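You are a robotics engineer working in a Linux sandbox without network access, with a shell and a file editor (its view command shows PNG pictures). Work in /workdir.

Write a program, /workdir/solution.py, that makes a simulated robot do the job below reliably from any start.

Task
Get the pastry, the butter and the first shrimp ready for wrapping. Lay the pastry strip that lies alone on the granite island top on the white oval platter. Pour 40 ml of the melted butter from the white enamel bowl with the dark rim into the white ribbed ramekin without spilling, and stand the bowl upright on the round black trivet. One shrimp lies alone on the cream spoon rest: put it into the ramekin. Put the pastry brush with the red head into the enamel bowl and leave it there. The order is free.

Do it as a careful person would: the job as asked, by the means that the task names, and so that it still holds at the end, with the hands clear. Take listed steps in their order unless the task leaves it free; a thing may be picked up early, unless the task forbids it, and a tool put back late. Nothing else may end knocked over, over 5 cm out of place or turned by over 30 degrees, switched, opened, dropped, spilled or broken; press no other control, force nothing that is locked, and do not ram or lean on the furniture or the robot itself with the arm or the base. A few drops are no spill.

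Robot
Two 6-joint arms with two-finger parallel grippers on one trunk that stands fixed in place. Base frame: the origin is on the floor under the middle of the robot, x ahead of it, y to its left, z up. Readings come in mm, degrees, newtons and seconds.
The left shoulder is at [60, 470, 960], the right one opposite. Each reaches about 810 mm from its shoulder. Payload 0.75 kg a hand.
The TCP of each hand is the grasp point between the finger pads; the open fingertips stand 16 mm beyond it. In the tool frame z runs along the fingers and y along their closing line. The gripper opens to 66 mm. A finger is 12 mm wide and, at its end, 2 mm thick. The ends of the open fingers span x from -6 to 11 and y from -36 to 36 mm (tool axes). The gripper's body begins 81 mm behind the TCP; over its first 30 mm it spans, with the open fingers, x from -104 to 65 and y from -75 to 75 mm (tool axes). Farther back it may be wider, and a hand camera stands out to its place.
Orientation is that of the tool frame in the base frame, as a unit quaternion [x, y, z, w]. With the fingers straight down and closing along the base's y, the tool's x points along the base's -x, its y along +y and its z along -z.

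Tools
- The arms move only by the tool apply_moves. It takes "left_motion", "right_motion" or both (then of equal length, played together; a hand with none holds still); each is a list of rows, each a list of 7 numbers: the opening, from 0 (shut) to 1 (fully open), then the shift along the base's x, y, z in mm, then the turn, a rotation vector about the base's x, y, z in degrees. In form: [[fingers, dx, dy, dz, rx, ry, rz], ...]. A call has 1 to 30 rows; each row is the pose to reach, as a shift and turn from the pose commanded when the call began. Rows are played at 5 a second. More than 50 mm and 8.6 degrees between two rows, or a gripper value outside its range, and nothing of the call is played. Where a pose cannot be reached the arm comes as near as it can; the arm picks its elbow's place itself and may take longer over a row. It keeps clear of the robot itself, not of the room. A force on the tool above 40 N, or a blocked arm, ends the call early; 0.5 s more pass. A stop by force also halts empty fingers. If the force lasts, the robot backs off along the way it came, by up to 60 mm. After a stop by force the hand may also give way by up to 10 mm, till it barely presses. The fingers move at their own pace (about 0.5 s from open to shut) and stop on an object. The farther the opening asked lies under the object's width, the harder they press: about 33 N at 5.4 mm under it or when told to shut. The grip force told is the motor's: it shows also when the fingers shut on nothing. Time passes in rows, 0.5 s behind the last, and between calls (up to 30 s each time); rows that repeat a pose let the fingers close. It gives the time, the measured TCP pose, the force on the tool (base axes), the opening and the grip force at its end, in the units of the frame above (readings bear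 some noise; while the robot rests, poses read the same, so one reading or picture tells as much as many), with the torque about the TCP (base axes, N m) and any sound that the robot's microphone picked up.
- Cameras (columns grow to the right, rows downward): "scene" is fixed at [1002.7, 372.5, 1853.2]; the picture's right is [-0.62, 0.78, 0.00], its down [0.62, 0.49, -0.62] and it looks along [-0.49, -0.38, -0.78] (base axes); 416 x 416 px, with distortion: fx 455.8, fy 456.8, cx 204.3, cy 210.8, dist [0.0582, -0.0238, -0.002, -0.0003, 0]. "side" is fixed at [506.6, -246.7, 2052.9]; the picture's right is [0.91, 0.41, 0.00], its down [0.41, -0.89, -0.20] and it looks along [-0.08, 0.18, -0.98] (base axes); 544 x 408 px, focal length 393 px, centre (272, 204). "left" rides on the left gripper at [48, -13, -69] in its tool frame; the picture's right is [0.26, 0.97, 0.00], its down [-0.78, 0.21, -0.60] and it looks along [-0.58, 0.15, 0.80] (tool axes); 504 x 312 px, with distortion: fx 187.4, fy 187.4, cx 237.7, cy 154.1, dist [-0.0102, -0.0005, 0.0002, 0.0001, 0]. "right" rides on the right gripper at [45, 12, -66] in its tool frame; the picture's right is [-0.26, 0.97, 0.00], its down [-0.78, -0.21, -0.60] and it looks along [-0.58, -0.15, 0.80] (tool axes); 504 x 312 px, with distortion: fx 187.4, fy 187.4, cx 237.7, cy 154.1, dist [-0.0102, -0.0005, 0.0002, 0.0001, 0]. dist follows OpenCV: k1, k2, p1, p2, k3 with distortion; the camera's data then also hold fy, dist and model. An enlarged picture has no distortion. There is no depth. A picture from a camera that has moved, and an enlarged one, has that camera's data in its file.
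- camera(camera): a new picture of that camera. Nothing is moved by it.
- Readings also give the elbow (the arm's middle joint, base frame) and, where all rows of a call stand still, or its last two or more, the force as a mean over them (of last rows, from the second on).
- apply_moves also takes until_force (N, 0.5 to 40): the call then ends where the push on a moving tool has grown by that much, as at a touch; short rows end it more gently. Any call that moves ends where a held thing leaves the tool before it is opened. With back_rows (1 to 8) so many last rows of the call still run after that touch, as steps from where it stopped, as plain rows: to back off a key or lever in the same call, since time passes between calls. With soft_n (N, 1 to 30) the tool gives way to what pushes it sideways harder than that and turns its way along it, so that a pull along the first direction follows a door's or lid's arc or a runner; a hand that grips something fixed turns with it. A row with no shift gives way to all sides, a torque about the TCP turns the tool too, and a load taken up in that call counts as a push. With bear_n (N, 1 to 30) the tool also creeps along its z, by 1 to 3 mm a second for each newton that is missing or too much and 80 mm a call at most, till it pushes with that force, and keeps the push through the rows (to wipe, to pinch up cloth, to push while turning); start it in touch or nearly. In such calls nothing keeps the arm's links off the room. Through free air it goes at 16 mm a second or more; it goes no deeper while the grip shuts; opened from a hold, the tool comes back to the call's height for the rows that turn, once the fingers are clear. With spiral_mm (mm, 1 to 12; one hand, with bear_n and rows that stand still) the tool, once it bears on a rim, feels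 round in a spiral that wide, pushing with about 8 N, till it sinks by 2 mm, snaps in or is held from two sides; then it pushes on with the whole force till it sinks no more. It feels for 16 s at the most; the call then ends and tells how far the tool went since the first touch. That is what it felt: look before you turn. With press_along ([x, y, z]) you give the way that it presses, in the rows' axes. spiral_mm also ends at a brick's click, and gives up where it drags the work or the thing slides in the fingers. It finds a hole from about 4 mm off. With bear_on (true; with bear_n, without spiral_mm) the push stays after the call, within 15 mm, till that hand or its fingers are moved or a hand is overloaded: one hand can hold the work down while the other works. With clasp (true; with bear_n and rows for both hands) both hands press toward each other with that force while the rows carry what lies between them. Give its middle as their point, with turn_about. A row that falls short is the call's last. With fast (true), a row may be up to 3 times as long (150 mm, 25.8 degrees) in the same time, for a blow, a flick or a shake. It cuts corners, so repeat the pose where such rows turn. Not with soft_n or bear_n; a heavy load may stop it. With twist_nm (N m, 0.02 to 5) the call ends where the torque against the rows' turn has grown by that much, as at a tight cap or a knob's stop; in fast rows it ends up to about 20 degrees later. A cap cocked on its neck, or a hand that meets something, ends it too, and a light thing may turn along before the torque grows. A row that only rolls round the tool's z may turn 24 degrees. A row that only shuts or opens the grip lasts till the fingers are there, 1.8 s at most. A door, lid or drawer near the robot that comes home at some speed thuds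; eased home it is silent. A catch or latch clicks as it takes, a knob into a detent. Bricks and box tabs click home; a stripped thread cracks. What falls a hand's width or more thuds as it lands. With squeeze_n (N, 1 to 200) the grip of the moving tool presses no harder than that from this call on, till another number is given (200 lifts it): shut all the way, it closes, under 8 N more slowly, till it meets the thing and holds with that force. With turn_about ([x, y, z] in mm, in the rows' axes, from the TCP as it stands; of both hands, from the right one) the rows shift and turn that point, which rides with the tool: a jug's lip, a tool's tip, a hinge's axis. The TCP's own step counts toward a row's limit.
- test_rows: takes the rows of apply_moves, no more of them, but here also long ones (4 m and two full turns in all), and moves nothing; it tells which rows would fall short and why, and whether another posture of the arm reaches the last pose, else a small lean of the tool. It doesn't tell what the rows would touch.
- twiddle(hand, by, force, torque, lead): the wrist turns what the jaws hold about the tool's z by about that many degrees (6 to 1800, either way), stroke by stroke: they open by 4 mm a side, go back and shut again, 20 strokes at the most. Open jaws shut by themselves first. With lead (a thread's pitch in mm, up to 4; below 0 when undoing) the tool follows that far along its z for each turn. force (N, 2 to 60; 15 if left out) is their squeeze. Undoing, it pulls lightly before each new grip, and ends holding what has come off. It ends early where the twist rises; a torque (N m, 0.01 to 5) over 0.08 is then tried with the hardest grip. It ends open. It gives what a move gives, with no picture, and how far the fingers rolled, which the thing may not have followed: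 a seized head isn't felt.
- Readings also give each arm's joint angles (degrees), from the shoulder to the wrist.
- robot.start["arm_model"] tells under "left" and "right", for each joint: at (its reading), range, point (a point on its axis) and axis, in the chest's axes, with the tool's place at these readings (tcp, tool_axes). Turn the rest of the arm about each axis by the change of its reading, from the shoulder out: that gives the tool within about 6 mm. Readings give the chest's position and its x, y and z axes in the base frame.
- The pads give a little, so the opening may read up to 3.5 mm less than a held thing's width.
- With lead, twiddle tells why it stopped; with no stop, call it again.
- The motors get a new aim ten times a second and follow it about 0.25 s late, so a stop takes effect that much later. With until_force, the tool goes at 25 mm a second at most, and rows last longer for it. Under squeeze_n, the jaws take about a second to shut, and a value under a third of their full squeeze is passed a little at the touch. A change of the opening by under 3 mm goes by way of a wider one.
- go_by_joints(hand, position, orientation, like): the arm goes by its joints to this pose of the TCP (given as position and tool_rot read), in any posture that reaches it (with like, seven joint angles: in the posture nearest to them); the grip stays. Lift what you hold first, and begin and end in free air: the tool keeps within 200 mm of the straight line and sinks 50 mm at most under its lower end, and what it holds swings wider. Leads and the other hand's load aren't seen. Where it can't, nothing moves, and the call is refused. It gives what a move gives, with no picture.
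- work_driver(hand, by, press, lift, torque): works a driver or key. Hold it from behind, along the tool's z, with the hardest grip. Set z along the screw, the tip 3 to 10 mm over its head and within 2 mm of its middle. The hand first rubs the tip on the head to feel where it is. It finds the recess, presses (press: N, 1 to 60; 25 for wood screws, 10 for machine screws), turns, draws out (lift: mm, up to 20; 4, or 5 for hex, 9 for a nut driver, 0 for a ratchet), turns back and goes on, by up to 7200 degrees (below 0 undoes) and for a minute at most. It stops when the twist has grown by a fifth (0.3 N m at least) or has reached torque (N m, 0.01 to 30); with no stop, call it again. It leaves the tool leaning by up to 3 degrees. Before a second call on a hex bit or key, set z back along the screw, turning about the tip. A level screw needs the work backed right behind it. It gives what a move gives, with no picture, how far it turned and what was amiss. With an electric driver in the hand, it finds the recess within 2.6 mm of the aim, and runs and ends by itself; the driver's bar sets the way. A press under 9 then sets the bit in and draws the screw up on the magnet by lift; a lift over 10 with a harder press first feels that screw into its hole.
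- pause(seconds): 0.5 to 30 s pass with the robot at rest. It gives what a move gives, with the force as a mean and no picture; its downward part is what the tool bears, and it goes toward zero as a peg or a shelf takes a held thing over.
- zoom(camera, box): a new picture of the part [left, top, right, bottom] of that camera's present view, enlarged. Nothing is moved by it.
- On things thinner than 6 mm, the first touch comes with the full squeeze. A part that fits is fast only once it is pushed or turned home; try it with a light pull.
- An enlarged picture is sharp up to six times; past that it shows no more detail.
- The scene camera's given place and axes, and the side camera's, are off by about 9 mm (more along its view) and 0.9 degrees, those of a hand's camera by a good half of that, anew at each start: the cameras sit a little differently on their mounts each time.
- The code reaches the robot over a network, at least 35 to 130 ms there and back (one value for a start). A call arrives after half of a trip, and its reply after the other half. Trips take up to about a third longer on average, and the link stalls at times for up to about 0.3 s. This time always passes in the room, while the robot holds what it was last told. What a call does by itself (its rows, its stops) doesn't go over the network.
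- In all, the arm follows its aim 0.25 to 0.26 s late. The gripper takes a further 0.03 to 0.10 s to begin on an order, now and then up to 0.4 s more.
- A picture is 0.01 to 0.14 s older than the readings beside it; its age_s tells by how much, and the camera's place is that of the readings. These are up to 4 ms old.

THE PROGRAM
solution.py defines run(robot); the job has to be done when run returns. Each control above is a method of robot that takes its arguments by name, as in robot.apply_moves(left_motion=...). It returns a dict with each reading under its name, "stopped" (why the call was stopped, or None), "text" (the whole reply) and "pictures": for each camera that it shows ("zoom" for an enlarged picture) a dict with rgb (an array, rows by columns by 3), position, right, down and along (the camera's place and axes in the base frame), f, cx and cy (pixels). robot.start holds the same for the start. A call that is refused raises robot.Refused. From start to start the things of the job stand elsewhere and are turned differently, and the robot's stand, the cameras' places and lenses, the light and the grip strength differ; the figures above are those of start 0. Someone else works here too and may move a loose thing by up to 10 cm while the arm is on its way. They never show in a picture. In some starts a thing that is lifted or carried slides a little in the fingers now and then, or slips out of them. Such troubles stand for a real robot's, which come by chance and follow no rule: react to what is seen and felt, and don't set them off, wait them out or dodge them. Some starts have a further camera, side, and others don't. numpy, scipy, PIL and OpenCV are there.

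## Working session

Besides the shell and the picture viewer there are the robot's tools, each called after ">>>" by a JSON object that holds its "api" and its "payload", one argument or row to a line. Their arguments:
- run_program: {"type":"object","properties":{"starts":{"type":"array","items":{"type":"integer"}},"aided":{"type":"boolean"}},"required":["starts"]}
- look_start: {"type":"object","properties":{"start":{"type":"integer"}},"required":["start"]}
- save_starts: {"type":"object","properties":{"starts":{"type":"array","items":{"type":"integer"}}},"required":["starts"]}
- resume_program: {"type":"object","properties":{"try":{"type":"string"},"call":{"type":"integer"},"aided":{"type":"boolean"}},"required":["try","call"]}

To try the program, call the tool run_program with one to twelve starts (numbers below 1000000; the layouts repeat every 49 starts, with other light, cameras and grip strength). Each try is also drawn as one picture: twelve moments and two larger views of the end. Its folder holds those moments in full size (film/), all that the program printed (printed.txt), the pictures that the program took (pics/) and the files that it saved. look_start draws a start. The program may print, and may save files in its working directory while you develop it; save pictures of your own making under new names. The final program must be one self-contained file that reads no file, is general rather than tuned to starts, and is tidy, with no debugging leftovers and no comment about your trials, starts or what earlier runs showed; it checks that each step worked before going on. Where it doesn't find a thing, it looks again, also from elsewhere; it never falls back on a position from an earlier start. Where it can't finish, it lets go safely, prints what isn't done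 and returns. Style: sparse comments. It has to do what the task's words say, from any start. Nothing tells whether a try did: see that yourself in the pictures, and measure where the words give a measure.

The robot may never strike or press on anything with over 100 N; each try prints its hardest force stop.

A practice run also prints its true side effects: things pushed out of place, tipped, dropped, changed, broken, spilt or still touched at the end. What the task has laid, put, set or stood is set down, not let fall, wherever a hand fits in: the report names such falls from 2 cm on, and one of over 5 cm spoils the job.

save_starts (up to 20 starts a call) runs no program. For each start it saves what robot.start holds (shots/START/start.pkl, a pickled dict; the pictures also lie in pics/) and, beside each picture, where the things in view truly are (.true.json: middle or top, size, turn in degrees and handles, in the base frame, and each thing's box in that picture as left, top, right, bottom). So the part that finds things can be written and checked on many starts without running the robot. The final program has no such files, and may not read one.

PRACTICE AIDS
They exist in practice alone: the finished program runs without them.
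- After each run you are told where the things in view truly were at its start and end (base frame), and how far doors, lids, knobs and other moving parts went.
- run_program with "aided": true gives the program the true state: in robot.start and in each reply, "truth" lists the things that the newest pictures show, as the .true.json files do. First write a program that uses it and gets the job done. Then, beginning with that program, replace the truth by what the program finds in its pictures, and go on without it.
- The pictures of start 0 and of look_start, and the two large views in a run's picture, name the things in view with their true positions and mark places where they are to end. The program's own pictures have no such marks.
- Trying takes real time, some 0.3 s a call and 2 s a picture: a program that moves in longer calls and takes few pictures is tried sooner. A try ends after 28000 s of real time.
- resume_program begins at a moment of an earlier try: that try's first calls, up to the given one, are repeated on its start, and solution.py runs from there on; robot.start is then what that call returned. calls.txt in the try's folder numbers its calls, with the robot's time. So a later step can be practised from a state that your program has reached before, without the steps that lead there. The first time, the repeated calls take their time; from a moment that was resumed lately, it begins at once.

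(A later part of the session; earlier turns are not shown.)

View /tmp/a.png

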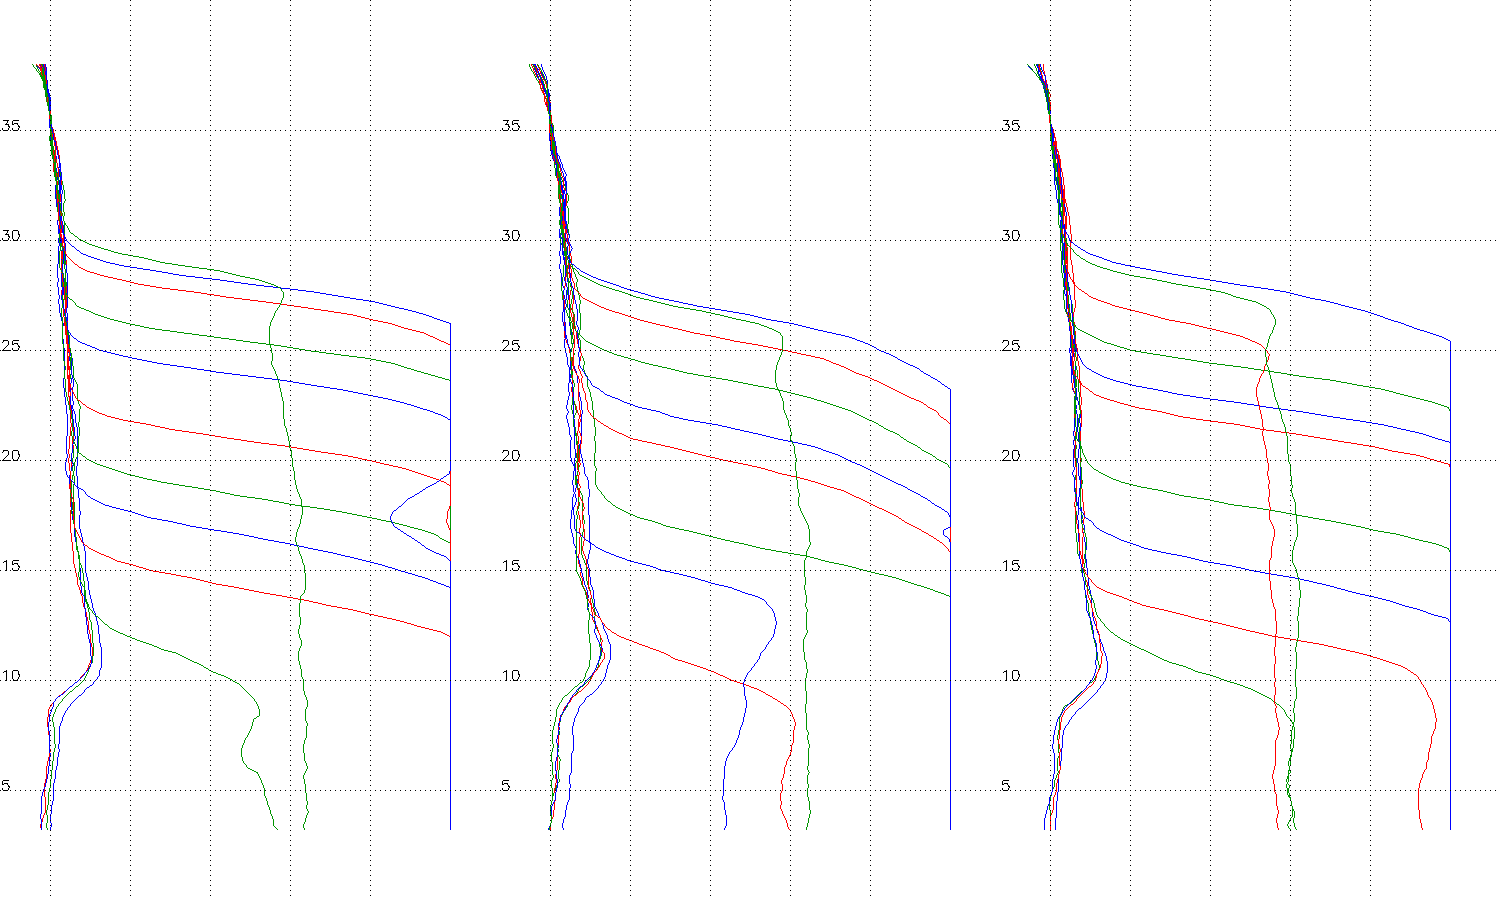

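```bash
cd /workdir && ls -la . src dev && wc -l src/*.py dev/*.py && cat mk.sh && cat src/a_head.py src/b_kin.py src/c_room.py
```

```text
.:
total 92
drwxr-xr-x 10 agent agent  4096 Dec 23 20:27 .
drwxr-xr-x 22 root  root   4096 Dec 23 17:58 ..
drwxr-xr-x  2 agent agent  4096 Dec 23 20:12 __pycache__
drwxr-xr-x  2 agent agent  4096 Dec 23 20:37 dev
-rwxr-xr-x  1 agent agent   160 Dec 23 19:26 mk.sh
-rw-r--r--  1 agent agent   797 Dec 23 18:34 mont.py
drwxr-xr-x  3 agent agent  4096 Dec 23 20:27 old
drwxr-xr-x  2 agent agent  4096 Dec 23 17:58 pics
drwxr-xr-x 29 agent agent  4096 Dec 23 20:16 runs
drwxr-xr-x 62 agent agent  4096 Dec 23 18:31 shots
-rw-r--r--  1 agent agent 31276 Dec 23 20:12 solution.py
drwxr-xr-x  2 agent agent  4096 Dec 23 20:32 src
drwxr-xr-x  3 agent agent  4096 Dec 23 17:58 start0
-rw-r--r--  1 agent agent   732 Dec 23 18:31 tools_mont.py
-rw-r--r--  1 agent agent   860 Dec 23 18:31 tools_tab.py

dev:
total 200
drwxr-xr-x  2 agent agent 4096 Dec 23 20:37 .
drwxr-xr-x 10 agent agent 4096 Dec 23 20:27 ..
-rw-r--r--  1 agent agent 2139 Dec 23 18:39 base.py
-rw-r--r--  1 agent agent 1090 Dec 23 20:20 carve.py
-rw-r--r--  1 agent agent 1137 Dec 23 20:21 carve2.py
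-rw-r--r--  1 agent agent 2784 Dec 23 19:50 common.py
-rw-r--r--  1 agent agent  806 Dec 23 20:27 ds.py
-rw-r--r--  1 agent agent 1877 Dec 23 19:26 fake.py
-rw-r--r--  1 agent agent 1902 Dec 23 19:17 lib.py
-rw-r--r--  1 agent agent 1664 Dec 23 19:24 p1.py
-rw-r--r--  1 agent agent  871 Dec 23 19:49 p2.py
-rw-r--r--  1 agent agent 1291 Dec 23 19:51 p3.py
-rw-r--r--  1 agent agent  612 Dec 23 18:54 t1.py
-rw-r--r--  1 agent agent  592 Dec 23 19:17 t10.py
-rw-r--r--  1 agent agent  519 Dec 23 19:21 t11.py
-rw-r--r--  1 agent agent  169 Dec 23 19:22 t12.py
-rw-r--r--  1 agent agent 1143 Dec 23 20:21 t13.py
-rw-r--r--  1 agent agent 1666 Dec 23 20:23 t14.py
-rw-r--r--  1 agent agent  913 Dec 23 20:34 t15.py
-rw-r--r--  1 agent agent 1347 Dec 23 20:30 t16.py
-rw-r--r--  1 agent agent 2288 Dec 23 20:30 t17.py
-rw-r--r--  1 agent agent  805 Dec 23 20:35 t18.py
-rw-r--r--  1 agent agent 1739 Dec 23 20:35 t19.py
-rw-r--r--  1 agent agent 2660 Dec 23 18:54 t2.py
-rw-r--r--  1 agent agent 1965 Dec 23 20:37 t20.py
-rw-r--r--  1 agent agent 2285 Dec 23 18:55 t3.py
-rw-r--r--  1 agent agent 1121 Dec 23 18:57 t4.py
-rw-r--r--  1 agent agent  561 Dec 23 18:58 t5.py
-rw-r--r--  1 agent agent 1551 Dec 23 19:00 t6.py
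-rw-r--r--  1 agent agent  518 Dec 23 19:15 t7.py
-rw-r--r--  1 agent agent 1527 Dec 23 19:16 t8.py
-rw-r--r--  1 agent agent 1900 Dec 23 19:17 t9.py
-rw-r--r--  1 agent agent  661 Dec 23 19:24 truthworld.py
-rw-r--r--  1 agent agent 3131 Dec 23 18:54 v0.py
-rw-r--r--  1 agent agent  219 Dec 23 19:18 v1.py
-rw-r--r--  1 agent agent  399 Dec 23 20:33 v10.py
-rw-r--r--  1 agent agent  661 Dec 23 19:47 v2.py
-rw-r--r--  1 agent agent  517 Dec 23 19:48 v3.py
-rw-r--r--  1 agent agent  616 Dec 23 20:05 v4.py
-rw-r--r--  1 agent agent  260 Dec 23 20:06 v5.py
-rw-r--r--  1 agent agent  566 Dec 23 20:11 v6.py
-rw-r--r--  1 agent agent  593 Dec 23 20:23 v7.py
-rw-r--r--  1 agent agent  106 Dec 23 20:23 v8.py
-rw-r--r--  1 agent agent  615 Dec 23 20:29 v9.py
-rw-r--r--  1 agent agent 4982 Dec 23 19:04 x1.py
-rw-r--r--  1 agent agent 3835 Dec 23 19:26 x2.py
-rw-r--r--  1 agent agent 4991 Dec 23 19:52 x3.py
-rw-r--r--  1 agent agent 1268 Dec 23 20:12 x4.py

src:
total 64
drwxr-xr-x  2 agent agent  4096 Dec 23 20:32 .
drwxr-xr-x 10 agent agent  4096 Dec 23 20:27 ..
-rw-r--r--  1 agent agent  2171 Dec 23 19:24 a_head.py
-rw-r--r--  1 agent agent  1764 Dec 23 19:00 b_kin.py
-rw-r--r--  1 agent agent  4808 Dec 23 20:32 c_room.py
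-rw-r--r--  1 agent agent 10148 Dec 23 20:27 d_view.py
-rw-r--r--  1 agent agent  9229 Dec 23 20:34 e_sight.py
-rw-r--r--  1 agent agent  8456 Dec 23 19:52 f_rig.py
-rw-r--r--  1 agent agent  2004 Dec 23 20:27 g_plan.py
    85 src/a_head.py
    42 src/b_kin.py
   105 src/c_room.py
   221 src/d_view.py
   164 src/e_sight.py
   193 src/f_rig.py
    52 src/g_plan.py
    38 dev/base.py
    18 dev/carve.py
    17 dev/carve2.py
    44 dev/common.py
    17 dev/ds.py
    30 dev/fake.py
    32 dev/lib.py
    31 dev/p1.py
    20 dev/p2.py
    24 dev/p3.py
    10 dev/t1.py
     9 dev/t10.py
     9 dev/t11.py
     5 dev/t12.py
    13 dev/t13.py
    21 dev/t14.py
    14 dev/t15.py
    21 dev/t16.py
    32 dev/t17.py
    12 dev/t18.py
    22 dev/t19.py
    48 dev/t2.py
    24 dev/t20.py
    39 dev/t3.py
    20 dev/t4.py
    12 dev/t5.py
    24 dev/t6.py
    12 dev/t7.py
    22 dev/t8.py
    34 dev/t9.py
    12 dev/truthworld.py
    58 dev/v0.py
     6 dev/v1.py
     8 dev/v10.py
    12 dev/v2.py
     9 dev/v3.py
    13 dev/v4.py
     6 dev/v5.py
    15 dev/v6.py
    12 dev/v7.py
     2 dev/v8.py
    13 dev/v9.py
    75 dev/x1.py
    58 dev/x2.py
    62 dev/x3.py
    17 dev/x4.py
  1914 total
#!/bin/sh
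cat /workdir/src/[a-y]_*.py /workdir/dev/truthworld.py /workdir/dev/common.py "$@" > /workdir/solution.py; python3 -m py_compile /workdir/solution.py
"""Lays the pastry on the platter, pours the butter, puts shrimp and brush in their places.

Units are mm and degrees, in the base frame. Poses are 4 x 4 matrices.
"""
import copy
import itertools

import cv2
import numpy as np
from scipy.optimize import least_squares
from scipy.spatial.transform import Rotation

HANDS = ("left", "right")
TOP = 914.0  # height of the island top
UP = np.array([0.0, 0.0, 1.0])


class Failed(Exception):
    """A step that cannot be completed."""


def unit(v):
    return v / np.linalg.norm(v, axis=-1, keepdims=True)


def heading(angle):
    a = np.radians(angle)
    return np.stack([np.cos(a), np.sin(a), 0 * a], -1)


def bearing(v):
    return np.degrees(np.arctan2(v[..., 1], v[..., 0]))


def wrap(angle):
    return (angle + 180) % 360 - 180


def spin(axis, angle):
    """Rotation matrices about a base axis, for any array of angles."""
    a = np.radians(np.asarray(angle, float))
    i, j = (axis + 1) % 3, (axis + 2) % 3
    R = np.zeros(a.shape + (3, 3))
    R[..., axis, axis] = 1
    R[..., i, i] = R[..., j, j] = np.cos(a)
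    R[..., j, i], R[..., i, j] = np.sin(a), -np.sin(a)
    return R


def turn(vector):
    return Rotation.from_rotvec(vector, degrees=True).as_matrix()


def turn_between(R0, R1):
    return Rotation.from_matrix(R1 @ np.swapaxes(R0, -1, -2)).as_rotvec(degrees=True)


def pose(p, R=np.eye(3)):
    p = np.asarray(p, float)
    T = np.zeros(np.broadcast_shapes(p.shape[:-1], R.shape[:-2]) + (4, 4))
    T[..., :3, :3], T[..., :3, 3], T[..., 3, 3] = R, p, 1
    return T


def nudge(x):
    return pose(x[:3], turn(x[3:]))


def shifted(T, v):
    return pose(v) @ T


def carry(T, points):
    return points @ np.swapaxes(T[..., :3, :3], -1, -2) + T[..., None, :3, 3]


def blend(T0, T1, steps):
    s = np.asarray(steps, float)[:, None]
    return pose(T0[:3, 3] + s * (T1[:3, 3] - T0[:3, 3]),
                turn(s * turn_between(T0[:3, :3], T1[:3, :3])) @ T0[:3, :3])


def attitude(azimuth, lean, roll=0.0):
    """Fingers leaning from straight down toward the azimuth, then rolled about themselves."""
    return spin(2, azimuth) @ spin(1, 180 - np.asarray(lean, float)) @ spin(2, roll)


# ---------------------------------------------------------------- kinematics

SHOULDER = {"left": np.array([60.0, 470, 960]), "right": np.array([60.0, -470, 960])}
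MIRROR = {"left": np.array([-1, 1, 1, -1, 1, -1]), "right": np.ones(6)}
UPPER, FORE, WRIST, CRANK = 305.85, 300.0, 200.0, 11.23
JOINT_LOW = np.array([-170, -100, 19, -165, 12, -168])
JOINT_HIGH = np.array([170, 68.5, 170, 165, 123, 168])


def skeleton(hand, q):
    """Elbow, wrist and tool pose at the joint angles q."""
    q = np.asarray(q, float)
    base = spin(2, q[..., 0])
    fore = base @ spin(1, q[..., 1] + q[..., 2])
    R = fore @ spin(2, q[..., 3]) @ spin(1, q[..., 4]) @ spin(2, q[..., 5])
    elbow = SHOULDER[hand] + UPPER * (base @ spin(1, q[..., 1] + CRANK))[..., 2]
    wrist = elbow + FORE * fore[..., 2]
    return elbow, wrist, pose(wrist + WRIST * R[..., 2], R)


def forward(hand, q):
    return skeleton(hand, q)[2]


def inverse(hand, T):
    """Elbow-up joint angles; a pose out of reach gives a straight elbow."""
    w = T[..., :3, 3] - WRIST * T[..., :3, 2] - SHOULDER[hand]
    span = np.linalg.norm(w, axis=-1)
    bend = np.arccos(np.clip((span ** 2 - UPPER ** 2 - FORE ** 2) / (2 * UPPER * FORE), -1, 1))
    tilt = np.arccos(w[..., 2] / span) - np.arctan2(FORE * np.sin(bend), UPPER + FORE * np.cos(bend))
    q = [bearing(w), np.degrees(tilt) - CRANK, np.degrees(bend) + CRANK]
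    M = np.swapaxes(spin(2, q[0]) @ spin(1, q[1] + q[2]), -1, -2) @ T[..., :3, :3]
    q += [np.degrees(np.arctan2(M[..., 1, 2], M[..., 0, 2])),
          np.degrees(np.arccos(np.clip(M[..., 2, 2], -1, 1))),
          np.degrees(np.arctan2(M[..., 2, 1], -M[..., 2, 0]))]
    return np.stack(q, -1)


def joint_room(q):
    return np.minimum(q - JOINT_LOW, JOINT_HIGH - q).min(-1)


# ---------------------------------------------------------------- shapes and clearances

class Turned:
    """A solid of revolution, given by its (radius, height) outline; squash narrows it along y."""

    def __init__(self, outline, squash=1.0):
        self.outline, self.squash = np.array(outline, float), squash
        image = np.ones((720, 560), np.uint8)
        cv2.fillPoly(image, [np.round(2 * self.outline + [0, 200]).astype(np.int32)], 0)
        outside, inside = (cv2.distanceTransform(i, cv2.DIST_L2, 5) for i in (image, 1 - image))
        self.table = (outside - inside) / 2

    def distance(self, p):
        r = np.hypot(p[..., 0], p[..., 1] / self.squash)
        rows, columns = np.clip(2 * p[..., 2] + 200.5, 0, 719), np.minimum(2 * r + 0.5, 559)
        return self.table[rows.astype(int), columns.astype(int)] * self.squash ** 0.3

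    def skin(self, count=36):
        return np.concatenate([ring(r, z, count) for r, z in self.outline if r])


class Block:
    def __init__(self, low, high):
        self.low, self.high = np.array(low, np.float32), np.array(high, np.float32)

    def distance(self, p):
        out = np.maximum(self.low - p, p - self.high)
        return np.linalg.norm(np.maximum(out, 0), axis=-1) + np.minimum(out.max(-1), 0)


def ring(radius, z, count=72):
    return radius * heading(np.arange(count) * 360 / count) + [0, 0, z]


BOWL_RIM, BOWL_HEIGHT, BOWL_FLARE = 79.0, 76.0, 13.0
RAMEKIN_RADIUS, RAMEKIN_HEIGHT, RAMEKIN_BORE, RAMEKIN_FLOOR = 45.0, 46.5, 39.0, 8.5
PLATTER_LENGTH, PLATTER_OVAL, PLATTER_HEIGHT, PLATTER_FLOOR = 150.0, 0.69, 28.0, 6.0
TRIVET_RADIUS, TRIVET_HEIGHT = 90.0, 18.0
DISH_RADIUS, DISH_DEPTH, DISH_SEAT = 47.0, 12.5, pose([0, 0, 24], spin(1, -16.6))
BRUSH_LENGTH, BRUSH_HEIGHT = 103.0, 11.0
BOARD_HEIGHT = 38.0

SHAPES = {
    "bowl": [Turned([(0, 0), (40, 0), (51, 11), (60, 24), (68.5, 41), (73, 61), (81, 73), (81, 78), (76, 78),
                     (70, 61), (65, 41), (57, 25), (48, 13), (38, 4), (0, 4)])],
    "ramekin": [Turned([(0, 0), (45, 0), (45, 46.5), (40, 46.5), (39, 8.5), (0, 8.5)])],
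    "platter": [Turned([(0, 0), (105, 0), (150, 24), (150, 28), (146, 28), (103, 6), (0, 6)], PLATTER_OVAL)],
    "trivet": [Turned([(0, 0), (90, 0), (90, 18), (0, 18)])],
    "rest": [Turned([(0, -16), (29, -16), (47.5, -2), (47.5, 0.5), (44.5, 0.5), (28, -12.5), (0, -12.5)]),
             Block((45, -14, -6), (115, 14, 2))],
    "brush": [Block((-103, -10, 0), (45, 10, 11)), Block((45, -18, 0), (103, 18, 11))],
    "board": [Block((0, 0, 0), (400, 620, BOARD_HEIGHT))],
}


def finger_points(width):
    """Points along the edges of each of the two fingers, in the tool frame."""
    z = np.r_[16:-44:-3.5, -48:-72:-6]
    low, high, thick = (np.interp(-z, [-16, 20, 55], v) for v in ([-4, -14, -27], [9, 18, 29], [2, 16, 31]))
    middle = (low + high) / 2
    edges = [(low, 0), (middle, 0), (high, 0), (low, thick), (middle, thick), (high, thick)]
    return [np.concatenate([np.c_[x, side * (width / 2 + t + 0 * z), z] for x, t in edges]) for side in (-1, 1)]


def body_balls(hand):
    """Balls (x, y, z, radius) that fill the gripper's body and its two camera mounts."""
    y = np.linspace(-69, 69, 13)
    rail = [np.c_[np.interp(abs(y), [15, 69], x), y, 0 * y + z, 0 * y + 8]
            for z, ends in ((-77, ([-16, -14], [0, 0], [15, 12])), (-89, ([-31, -16], [28, 14])),
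                            (-98, ([-32, -14], [20, 12]))) for x in ends]
    side = 12.5 if hand == "right" else -12.5
    others = [(52, side, -81, 15), (38, side, -87, 8), (-97, -9, -114, 22), (-97, 9, -114, 22), (-76, -9, -122, 20),
              (-76, 9, -122, 20), (-50, 0, -124, 18)] + [(-3, 0, z, 34) for z in range(-120, -201, -20)]
    return np.concatenate(rail + [others])


BODY = {hand: body_balls(hand) for hand in HANDS}


def link_points(start, end, count):
    return start[..., None, :] + np.linspace(0, 1, count)[:, None] * (end - start)[..., None, :]


def arm_balls(hand, T):
    """Centres and radii of balls that fill the forearm and the gripper's body."""
    elbow, wrist, _ = skeleton(hand, inverse(hand, T))
    return (np.concatenate([carry(T, BODY[hand][:, :3]), link_points(wrist, elbow, 12)], -2),
            np.r_[BODY[hand][:, 3], [32] * 12])


def clearance(points, places, radii=0.0):
    """The least distance of each set of points or balls from the placed things."""
    least = np.full(points.shape[:-2], 40.0)
    for name, T in places.items():
        if name in SHAPES:
            local = ((points - T[:3, 3]) @ T[:3, :3]).astype(np.float32)
            for shape in SHAPES[name]:
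                least = np.minimum(least, (shape.distance(local) - radii).min(-1))
    return least


def without(places, *names):
    return {name: place for name, place in places.items() if name not in names}
```

```bash
cd /workdir && cat src/d_view.py src/e_sight.py
```

```text
# ---------------------------------------------------------------- pictures

class View:
    """A picture with its camera; T is the camera's pose (right, down, along)."""

    def __init__(self, picture, name):
        self.name, self.rgb = name, np.ascontiguousarray(picture["rgb"])
        u, _, vt = np.linalg.svd(np.array([picture[k] for k in ("right", "down", "along")], float).T)
        self.told = pose(picture["position"], u @ vt)
        self.T = self.told
        self.f = np.array([picture["f"], picture.get("fy", picture["f"])], float)
        self.centre = np.array([picture["cx"], picture["cy"]], float) - 0.5
        self.dist = np.array(picture.get("dist", np.zeros(5)), float)
        self.size = np.array(self.rgb.shape[1::-1])
        self.q, self.hidden, self.colours = None, np.zeros(self.rgb.shape[:2], np.uint8), None

    @property
    def eye(self):
        return self.T[:3, 3]

    def rays(self, points):
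        d = (points - self.eye) @ self.T[:3, :3]
        return d[..., :2] / np.maximum(d[..., 2:], 1e-3)

    def project(self, points):
        n = np.clip(self.rays(points), -3, 3)
        x, y = n[..., 0], n[..., 1]
        k1, k2, p1, p2, k3 = self.dist
        r = np.minimum(x * x + y * y, 3)
        return self.centre + self.f * np.stack([x * k + 2 * p1 * x * y + p2 * (r + 2 * x * x),
                                                y * k + 2 * p2 * x * y + p1 * (r + 2 * y * y)], -1)

    def sample(self, points, image=None):
        """The picture's values at a grid of points, and which of them it shows."""
        u = self.project(points).astype(np.float32)
        inside = ((u > 1) & (u < self.size - 2)).all(-1)
        inside &= cv2.remap(self.hidden, u[..., 0], u[..., 1], cv2.INTER_NEAREST) == 0
        return cv2.remap(self.rgb if image is None else image, u[..., 0], u[..., 1], cv2.INTER_LINEAR), inside

    def pixel_size(self, points):
        return ((points - self.eye) @ self.T[:3, 2]) / self.f[0]

    def coarseness(self, points):
        """The length on a level surface that one pixel covers."""
        d = self.eye - points
        return self.pixel_size(points) * np.linalg.norm(d, axis=-1) / np.maximum(d[..., 2], 1)

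    def hide(self, hand, T, width):
        """Marks the pixels that an arm covers."""
        for finger in finger_points(width):
            finger = carry(T, finger)
            finger = finger[self.pixel_size(finger) * self.f[0] > 6]
            if len(finger):
                hull = cv2.convexHull(self.project(finger).astype(np.int32))
                cv2.fillConvexPoly(self.hidden, hull, 1)
                cv2.polylines(self.hidden, [hull], True, 1, int(np.clip(2 / self.pixel_size(finger).mean(), 1, 40)))
        if hand != self.name:
            centres, radii = arm_balls(hand, T)
            centres, radii = np.r_[centres, link_points(centres[-1], SHOULDER[hand], 8)], np.r_[radii, [55] * 8]
            for u, size, radius in zip(self.project(centres), self.pixel_size(centres), radii):
                if size * self.f[0] > 2 * radius:
                    cv2.circle(self.hidden, (int(u[0]), int(u[1])), int((radius + 5) / size), 1, -1)

    def tints(self, points):
        """Lightness, red over green and green over blue, as logarithms, at a grid of points."""
        if self.colours is None:
            size = (self.eye[2] - TOP) / self.f[0]
            r, g, b = np.log(blur(self.rgb, np.clip(0.4 / size, 0.4, 3)) + 4).transpose(2, 0, 1)
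            self.colours = np.dstack([(r + g + b) / 3, r - g, g - b])
        return self.sample(points, self.colours)


def on_plane(T, rays, z=TOP):
    d = np.c_[rays, np.ones(len(rays))] @ T[:3, :3].T
    return T[:3, 3] + d * ((z - T[2, 3]) / d[:, 2])[:, None]


class Grid:
    """A level raster: rows run along x, columns along y."""

    def __init__(self, low, high, step):
        self.low, self.step = np.array(low[:2], float), step
        self.xy = np.stack(np.meshgrid(np.arange(low[0], high[0], step), np.arange(low[1], high[1], step),
                                       indexing="ij"), -1)
        self.shape = self.xy.shape[:2]

    def at(self, z):
        return np.dstack([self.xy, np.full(self.shape, z)])

    def place(self, cells, z=TOP):
        xy = self.low + self.step * np.asarray(cells, float)
        return np.concatenate([xy, np.full(xy.shape[:-1] + (1,), z)], -1)

    def mosaic(self, views, z=TOP):
        image, shown = np.zeros(self.shape + (3,), np.uint8), np.zeros(self.shape, bool)
        points = self.at(z)
        for view in views:
            part, inside = view.sample(points)
            image[inside] = part[inside]
            shown |= inside
        return image, shown


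def blur(image, sigma):
    return cv2.GaussianBlur(np.asarray(image, np.float32), (0, 0), sigma)


def disc(radius):
    return cv2.getStructuringElement(cv2.MORPH_ELLIPSE, (2 * int(radius) + 1,) * 2)


# ---------------------------------------------------------------- calibration on the granite's pattern

ISLAND = Grid((200, -750), (860, 620), 1.5)


def speckle(image, shown):
    grey, weight = np.log(image.mean(2) + 12) * shown, shown.astype(np.float32)
    fine, coarse = (blur(grey, s) / np.maximum(blur(weight, s), 1e-3) for s in (1, 5))
    return (fine - coarse) * weight


def peak_offset(a, b, c):
    return (a - c) / (2 * (a - 2 * b + c) - 1e-9)


def match_patches(a, shown_a, b, shown_b, reach, spacing, tolerance, half=11):
    """Pairs of places on the top that show the same patch of stone in two rasters."""
    whole = cv2.erode(shown_a.astype(np.uint8), np.ones((2 * half + 1,) * 2, np.uint8), borderValue=0)
    pairs = []
    for i, j in np.argwhere((whole & shown_b)[::spacing, ::spacing]) * spacing:
        patch = a[i - half:i + half + 1, j - half:j + half + 1]
        weak, strong = np.linalg.eigvalsh(np.cov(np.reshape(np.gradient(patch), (2, -1))))
        if patch.std() < 0.03 or weak < 0.15 * strong:
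            continue
        i0, j0 = max(0, i - half - reach), max(0, j - half - reach)
        fit = cv2.matchTemplate(b[i0:i + half + reach + 1, j0:j + half + reach + 1], patch, cv2.TM_CCOEFF_NORMED)
        y, x = np.unravel_index(fit.argmax(), fit.shape)
        if fit[y, x] > 0.6 and 0 < y < fit.shape[0] - 1 and 0 < x < fit.shape[1] - 1:
            pairs.append([[i, j], [i0 + half + y + peak_offset(*fit[y - 1:y + 2, x]),
                                   j0 + half + x + peak_offset(*fit[y, x - 1:x + 2])]])
    if len(pairs) < 15:
        return None
    here, there = ISLAND.place(pairs).transpose(1, 0, 2)
    mask = cv2.findHomography(here[:, :2], there[:, :2], cv2.RANSAC, tolerance, maxIters=4000)[1]
    if mask is None or mask.sum() < 15:
        return None
    return here[mask.ravel() > 0], there[mask.ravel() > 0]


def tie(views, chart, reference, rough):
    """Rays of one camera and of the reference camera that meet on the top."""
    view = views[0]
    for reach, spacing, tolerance in [(50, 14, 4.0), (5, 12, 1.5)] if rough else [(5, 12, 1.0)]:
        image, shown = ISLAND.mosaic(views)
        points = ISLAND.at(TOP)
        slant = np.linalg.norm(points - view.eye, axis=-1) / (view.eye[2] - TOP)
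        shown &= view.pixel_size(points) * slant < 4.5
        pairs = match_patches(speckle(image, shown), shown, *chart, reach, spacing, tolerance)
        if pairs is None:
            return None
        rays, start = view.rays(pairs[0]), view.T

        def misfit(x):
            return np.r_[(on_plane(start @ nudge(x), rays) - pairs[1])[:, :2].ravel(), x / 20]

        moved = start @ nudge(least_squares(misfit, np.zeros(6), loss="soft_l1").x)
        for each in views:
            each.T = moved
    keep = np.linspace(0, len(rays) - 1, min(len(rays), 50 if view.q is not None else 200)).astype(int)
    return view, rays[keep], reference.rays(pairs[1])[keep]


class Calibration:
    """The joints' zero errors and the errors of every camera's mount."""

    def __init__(self, fixed):
        self.mount = {name: np.zeros(6) for name in (*fixed, *HANDS)}
        self.zero = {hand: np.zeros(6) for hand in HANDS}

    def correction(self, hand, q):
        """Turns a pose as read at the joint angles q into the true one."""
        return forward(hand, q + self.zero[hand]) @ np.linalg.inv(forward(hand, q))

    def camera_pose(self, view):
        T = view.told @ nudge(self.mount[view.name])
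        return T if view.q is None else self.correction(view.name, view.q) @ T

    def fit(self, fixed, shots):
        """fixed: the tiles of each fixed camera; shots: pictures of the hands' cameras."""
        names = sorted(fixed, key=lambda name: -unit(fixed[name][0].eye - [500, 0, TOP])[2])
        tiles = fixed[names[0]]
        others = [fixed[name] for name in names[1:]] + [[shot] for shot in shots]
        arrays = list(self.mount.values()) + list(self.zero.values())
        spread = np.concatenate([[7, 7, 7, .6, .6, .6]] * len(fixed) + [[4, 4, 4, .35, .35, .35]] * 2
                                + [[.7, .4, .5, 2.5, 2, 2.5]] * 2)

        def assign(x):
            for array, values in zip(arrays, x.reshape(-1, 6)):
                array[:] = values

        def misfit(x):
            assign(x)
            reference, parts = self.camera_pose(tiles[0]), [x / spread]
            for view, rays, known in ties:
                T, spots = self.camera_pose(view), on_plane(reference, known)
                d = (spots - T[:3, 3]) @ T[:3, :3]
                parts.append(((d[:, :2] / d[:, 2:] - rays) / (0.0005 if view.q is None else 0.004)).ravel())
            return np.concatenate(parts)

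        for rough in (True, False):
            image, shown = ISLAND.mosaic(tiles)
            chart = speckle(image, shown), shown
            ties = [t for t in (tie(views, chart, tiles[0], rough) for views in others) if t]
            assign(least_squares(misfit, np.concatenate(arrays), loss="soft_l1", f_scale=2, x_scale=spread).x)
            for view in itertools.chain(tiles, *others):
                view.T = self.camera_pose(view)
        return {hand: sum(t[0].name == hand for t in ties) for hand in HANDS}


# ---------------------------------------------------------------- finding things by their outlines

LIGHTER, DARKER = np.array([8.0, 0, 0]), np.array([-4.0, 0, 0])
REDDER, GREYER = np.array([0, 4.0, -1.5]), np.array([0, -12.0, -16])
BLACKER, WOODIER, CREAMIER = np.array([-1.0, -4, -4]), np.array([0, 4.0, 6]), np.array([0, -26.0, 20])
SLIDES, TURNS, TILTS = [50, 50, 0, 0, 0, 0], [50, 50, 0, 0, 0, 20], [12, 12, 12, 8, 8, 0]


def edges(line, colour):
    """Rows of point, direction and colour for a line that has more of that colour on its left."""
    return np.c_[line, unit(np.gradient(np.asarray(line, float), axis=0)), np.tile(colour, (len(line), 1))]


def band(spine, half_width, colour):
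    """The two long edges of a band that has more of that colour than its surroundings."""
    side = unit(np.cross(np.gradient(spine, axis=0), UP)) * np.reshape(half_width, (-1, 1))
    return np.r_[edges(spine + side, colour), edges((spine - side)[::-1], colour)]


def patches(more, less, colour):
    """Rows of two points, the first of which has more of that colour."""
    return np.c_[more, less, np.tile(colour, (len(more), 1))]


def resampled(line, count):
    line = np.asarray(line, float)
    run = np.r_[0, np.cumsum(np.linalg.norm(np.diff(line, axis=0), axis=1))]
    return np.stack([np.interp(np.linspace(0, run[-1], count), run, c) for c in line.T], -1)


class Outline:
    """How a thing looks in its own frame, the turns to try and how freely it can shift and turn."""

    def __init__(self, lines, areas=(), turns=(0,), freedom=SLIDES):
        self.points, self.tangents, self.colours = np.split(np.concatenate(lines), 3, axis=1)
        self.normals = unit(np.cross(self.tangents, UP))
        pairs = np.concatenate([np.c_[self.points - 2.2 * self.normals, self.points + 2.2 * self.normals, self.colours],
                                *areas])
        self.pairs, self.contrasts = pairs[:, :6].reshape(-1, 2, 3), pairs[:, 6:]
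        self.turns, self.freedom = turns, freedom
        self.radius = np.linalg.norm(self.pairs[..., :2], axis=-1).max()

    def candidates(self, views, ground, reach, count=3, step=2.0):
        """The poses on the plane ground, within reach of its origin, that suit the pictures best."""
        margin = int(self.radius / step) + 2
        grid = Grid(-np.array(reach) - margin * step, np.array(reach) + margin * step, step)
        rows, columns = np.array(grid.shape) - 2 * margin
        heights = self.pairs[..., 2].mean(1)
        layers, which = np.unique(np.c_[np.round((heights - heights[0]) / 4) * 4 + heights[0], self.contrasts],
                                  axis=0, return_inverse=True)
        totals, seen = np.zeros((len(self.turns), rows, columns), np.float32), np.ones((rows, columns))
        offsets = np.round(self.pairs @ np.swapaxes(spin(2, self.turns), 1, 2)[:, None] / step).astype(int) + margin
        for _, group in itertools.groupby(views, lambda view: tuple(view.eye)):
            group = list(group)
            for k, (z, *colour) in enumerate(layers):
                tints = tint_map(group, carry(ground, grid.at(z)))
                image = (tints @ colour).astype(np.float32)
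                if np.isnan(image).all():
                    break
                seen += blur(np.isfinite(image), margin / 2)[margin:-margin, margin:-margin] / len(layers)
                for total, pairs in zip(totals, offsets[:, which.ravel() == k]):
                    for (i, j, _), (m, n, _) in pairs:
                        rise = image[i:i + rows, j:j + columns] - image[m:m + rows, n:n + columns]
                        total += np.clip(cv2.patchNaNs(rise, 0), -1, 1)
        best = totals.max(0) / np.sqrt(seen)
        for _ in range(count):
            i, j = np.unravel_index(best.argmax(), best.shape)
            yield ground @ pose(grid.place([i + margin, j + margin], 0), spin(2, self.turns[totals[:, i, j].argmax()]))
            cv2.circle(best, (int(j), int(i)), 8, 0, -1)

    def nearest_edges(self, view, T, reach):
        """Which edges the picture shows near their expected place, and the planes of sight through them."""
        points, normals = carry(T, self.points), self.normals @ T[:3, :3].T
        shifts, t = np.arange(-reach - 5, reach + 5.1, 0.5), np.arange(-5, 5.1, 0.5)
        tints, shown = view.tints(points[:, None] + shifts[:, None] * normals[:, None])
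        kernel = -t * np.exp(-(t / np.clip(0.6 * view.pixel_size(points).mean(), 1, 2)) ** 2 / 2)
        rise = cv2.filter2D((tints * self.colours[:, None]).sum(-1), -1, kernel[None] / kernel[t < 0].sum())
        k = (rise * np.exp(-(shifts / reach) ** 2))[:, 10:-10].argmax(1) + 10
        a, b, c = (rise[range(len(k)), k + d] for d in (-1, 0, 1))
        found = points + normals * (shifts[k] + np.clip(peak_offset(a, b, c), -1, 1) / 2)[:, None]
        across, size = unit(np.cross(self.tangents @ T[:3, :3].T, found - view.eye)), view.pixel_size(found)
        good = shown.all(1) & (b > 0.4) & (size < 3.5 * abs((across * normals).sum(1)))
        across /= np.hypot(0.5, 0.5 * size)[:, None] * (1.5 if view.q is None else 1)
        return np.flatnonzero(good), across[good], (across * found).sum(1)[good]

    def refine(self, views, start, freedom=None, reaches=(5, 3, 2)):
        """Fits the pose to the edges that the pictures show."""
        freedom, T, x = np.array(freedom or self.freedom), start, np.zeros(6)

        def misfit(x):
            return np.r_[(planes * carry(start @ nudge(x * freedom), self.points[index])).sum(1) - offsets, x]

        for reach in reaches:
            index, planes, offsets = map(np.concatenate, zip(*(self.nearest_edges(view, T, reach) for view in views)))
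            x = least_squares(misfit, x, loss="cauchy", f_scale=1.5, max_nfev=15).x
            T = start @ nudge(x * freedom)
        return T

    def support(self, views, T):
        """The share of the outline that the pictures bear out, less what they contradict; and the share in sight."""
        points, total, count = carry(T, self.pairs), 0, 0
        for view in views:
            tints, shown = view.tints(points)
            weight = shown.all(1) * np.clip(4 - view.coarseness(points[:, 0]), 0, 2)
            total += weight * np.clip(((tints[:, 0] - tints[:, 1]) * self.contrasts).sum(1), -1, 1)
            count += weight
        return (total / np.maximum(count, 1e-3)).mean(), np.mean(count > 0)

    def find(self, views, ground, reach):
        """The likeliest poses, each with its support and the share of it that is in sight."""
        poses = [self.refine(views, T) for T in self.candidates(views, ground, reach)]
        return sorted(((T, *self.support(views, T)) for T in poses), key=lambda found: -found[1])


def tint_map(views, points):
    """The tints at a grid of points, from the pictures of one camera; NaN where they show nothing clearly."""
    image = np.full(points.shape, np.nan, np.float32)
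    for view in views:
        tints, shown = view.tints(points)
        shown &= view.coarseness(points) < 3.5
        image[shown] = tints[shown]
    return image


def brush_outline():
    def line(a, b, count):
        return np.linspace([*a, 7], [*b, 7], count)

    head = line((52, 0), (96, 0), 8)
    lines = [band(line((48, 0), (99, 0), 8), 18.5, REDDER), edges(line((103, -14), (103, 14), 6), REDDER),
             edges(line((44, 10), (44, -10), 8), REDDER), edges(line((-104, 5), (-104, -5), 3), WOODIER),
             band(line((-95, 0), (20, 0), 14), np.interp(range(14), [7, 13], [9.5, 11.5]), WOODIER)]
    return Outline(lines, [patches(head, head + [0, y, 0], REDDER / 2) for y in (-26, 26)], range(0, 360, 3), TURNS)


def rest_outline():
    rim, inner, outer = (carry(DISH_SEAT, ring(r, -0.5, 48)[3:-2]) for r in (DISH_RADIUS, 41, 56))
    handle = carry(DISH_SEAT, np.linspace([54, 0, 0], [80, 0, 0], 8))
    return Outline([edges(rim, LIGHTER), band(handle, 13, LIGHTER)], [patches(inner[::2], outer[::2], CREAMIER)],
                   range(-30, 31, 6), TURNS)


def shrimp_outline():
    side = unit(np.cross(np.gradient(SHRIMP, axis=0), UP))
    cap = SHRIMP[0] + heading(np.linspace(130, 230, 5)) * [8, 11, 0]
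    return Outline([band(SHRIMP, SHRIMP_WIDTH / 2, GREYER), edges(cap, GREYER)],
                   [patches(SHRIMP, SHRIMP + s * (SHRIMP_WIDTH[:, None] / 2 + 4) * side, GREYER) for s in (-1, 1)],
                   range(0, 360, 8), TURNS)


SHRIMP = resampled(np.c_[[-23, -14, -4, 5, 11, 13, 12, 8, 3], [-14.5, -14, -12, -8, 0, 9, 18, 27, 32], [0] * 9], 14)
SHRIMP_WIDTH = np.interp(range(14), [0, 2, 5, 11, 13], [21, 24, 22, 17, 11])
OUTLINES = {
    "bowl": Outline([edges(ring(77, 76, 48), -DARKER), edges(ring(81.5, 75, 48), DARKER)]),
    "ramekin": Outline([edges(ring(40.5, 46.5, 36), -LIGHTER), edges(ring(45, 46, 36), LIGHTER)],
                       [patches(ring(30, 46.5, 18), ring(58, 46.5, 18), GREYER / 2)]),
    "trivet": Outline([edges(ring(TRIVET_RADIUS, 14), BLACKER)], [patches(ring(86, 17, 36), ring(99, 17, 36), BLACKER)]),
    "platter": Outline([edges(ring(PLATTER_LENGTH, 27) * [1, PLATTER_OVAL, 1], LIGHTER)], (), range(0, 180, 6), TURNS),
    "rest": rest_outline(),
    "brush": brush_outline(),
    "shrimp": shrimp_outline(),
}
```

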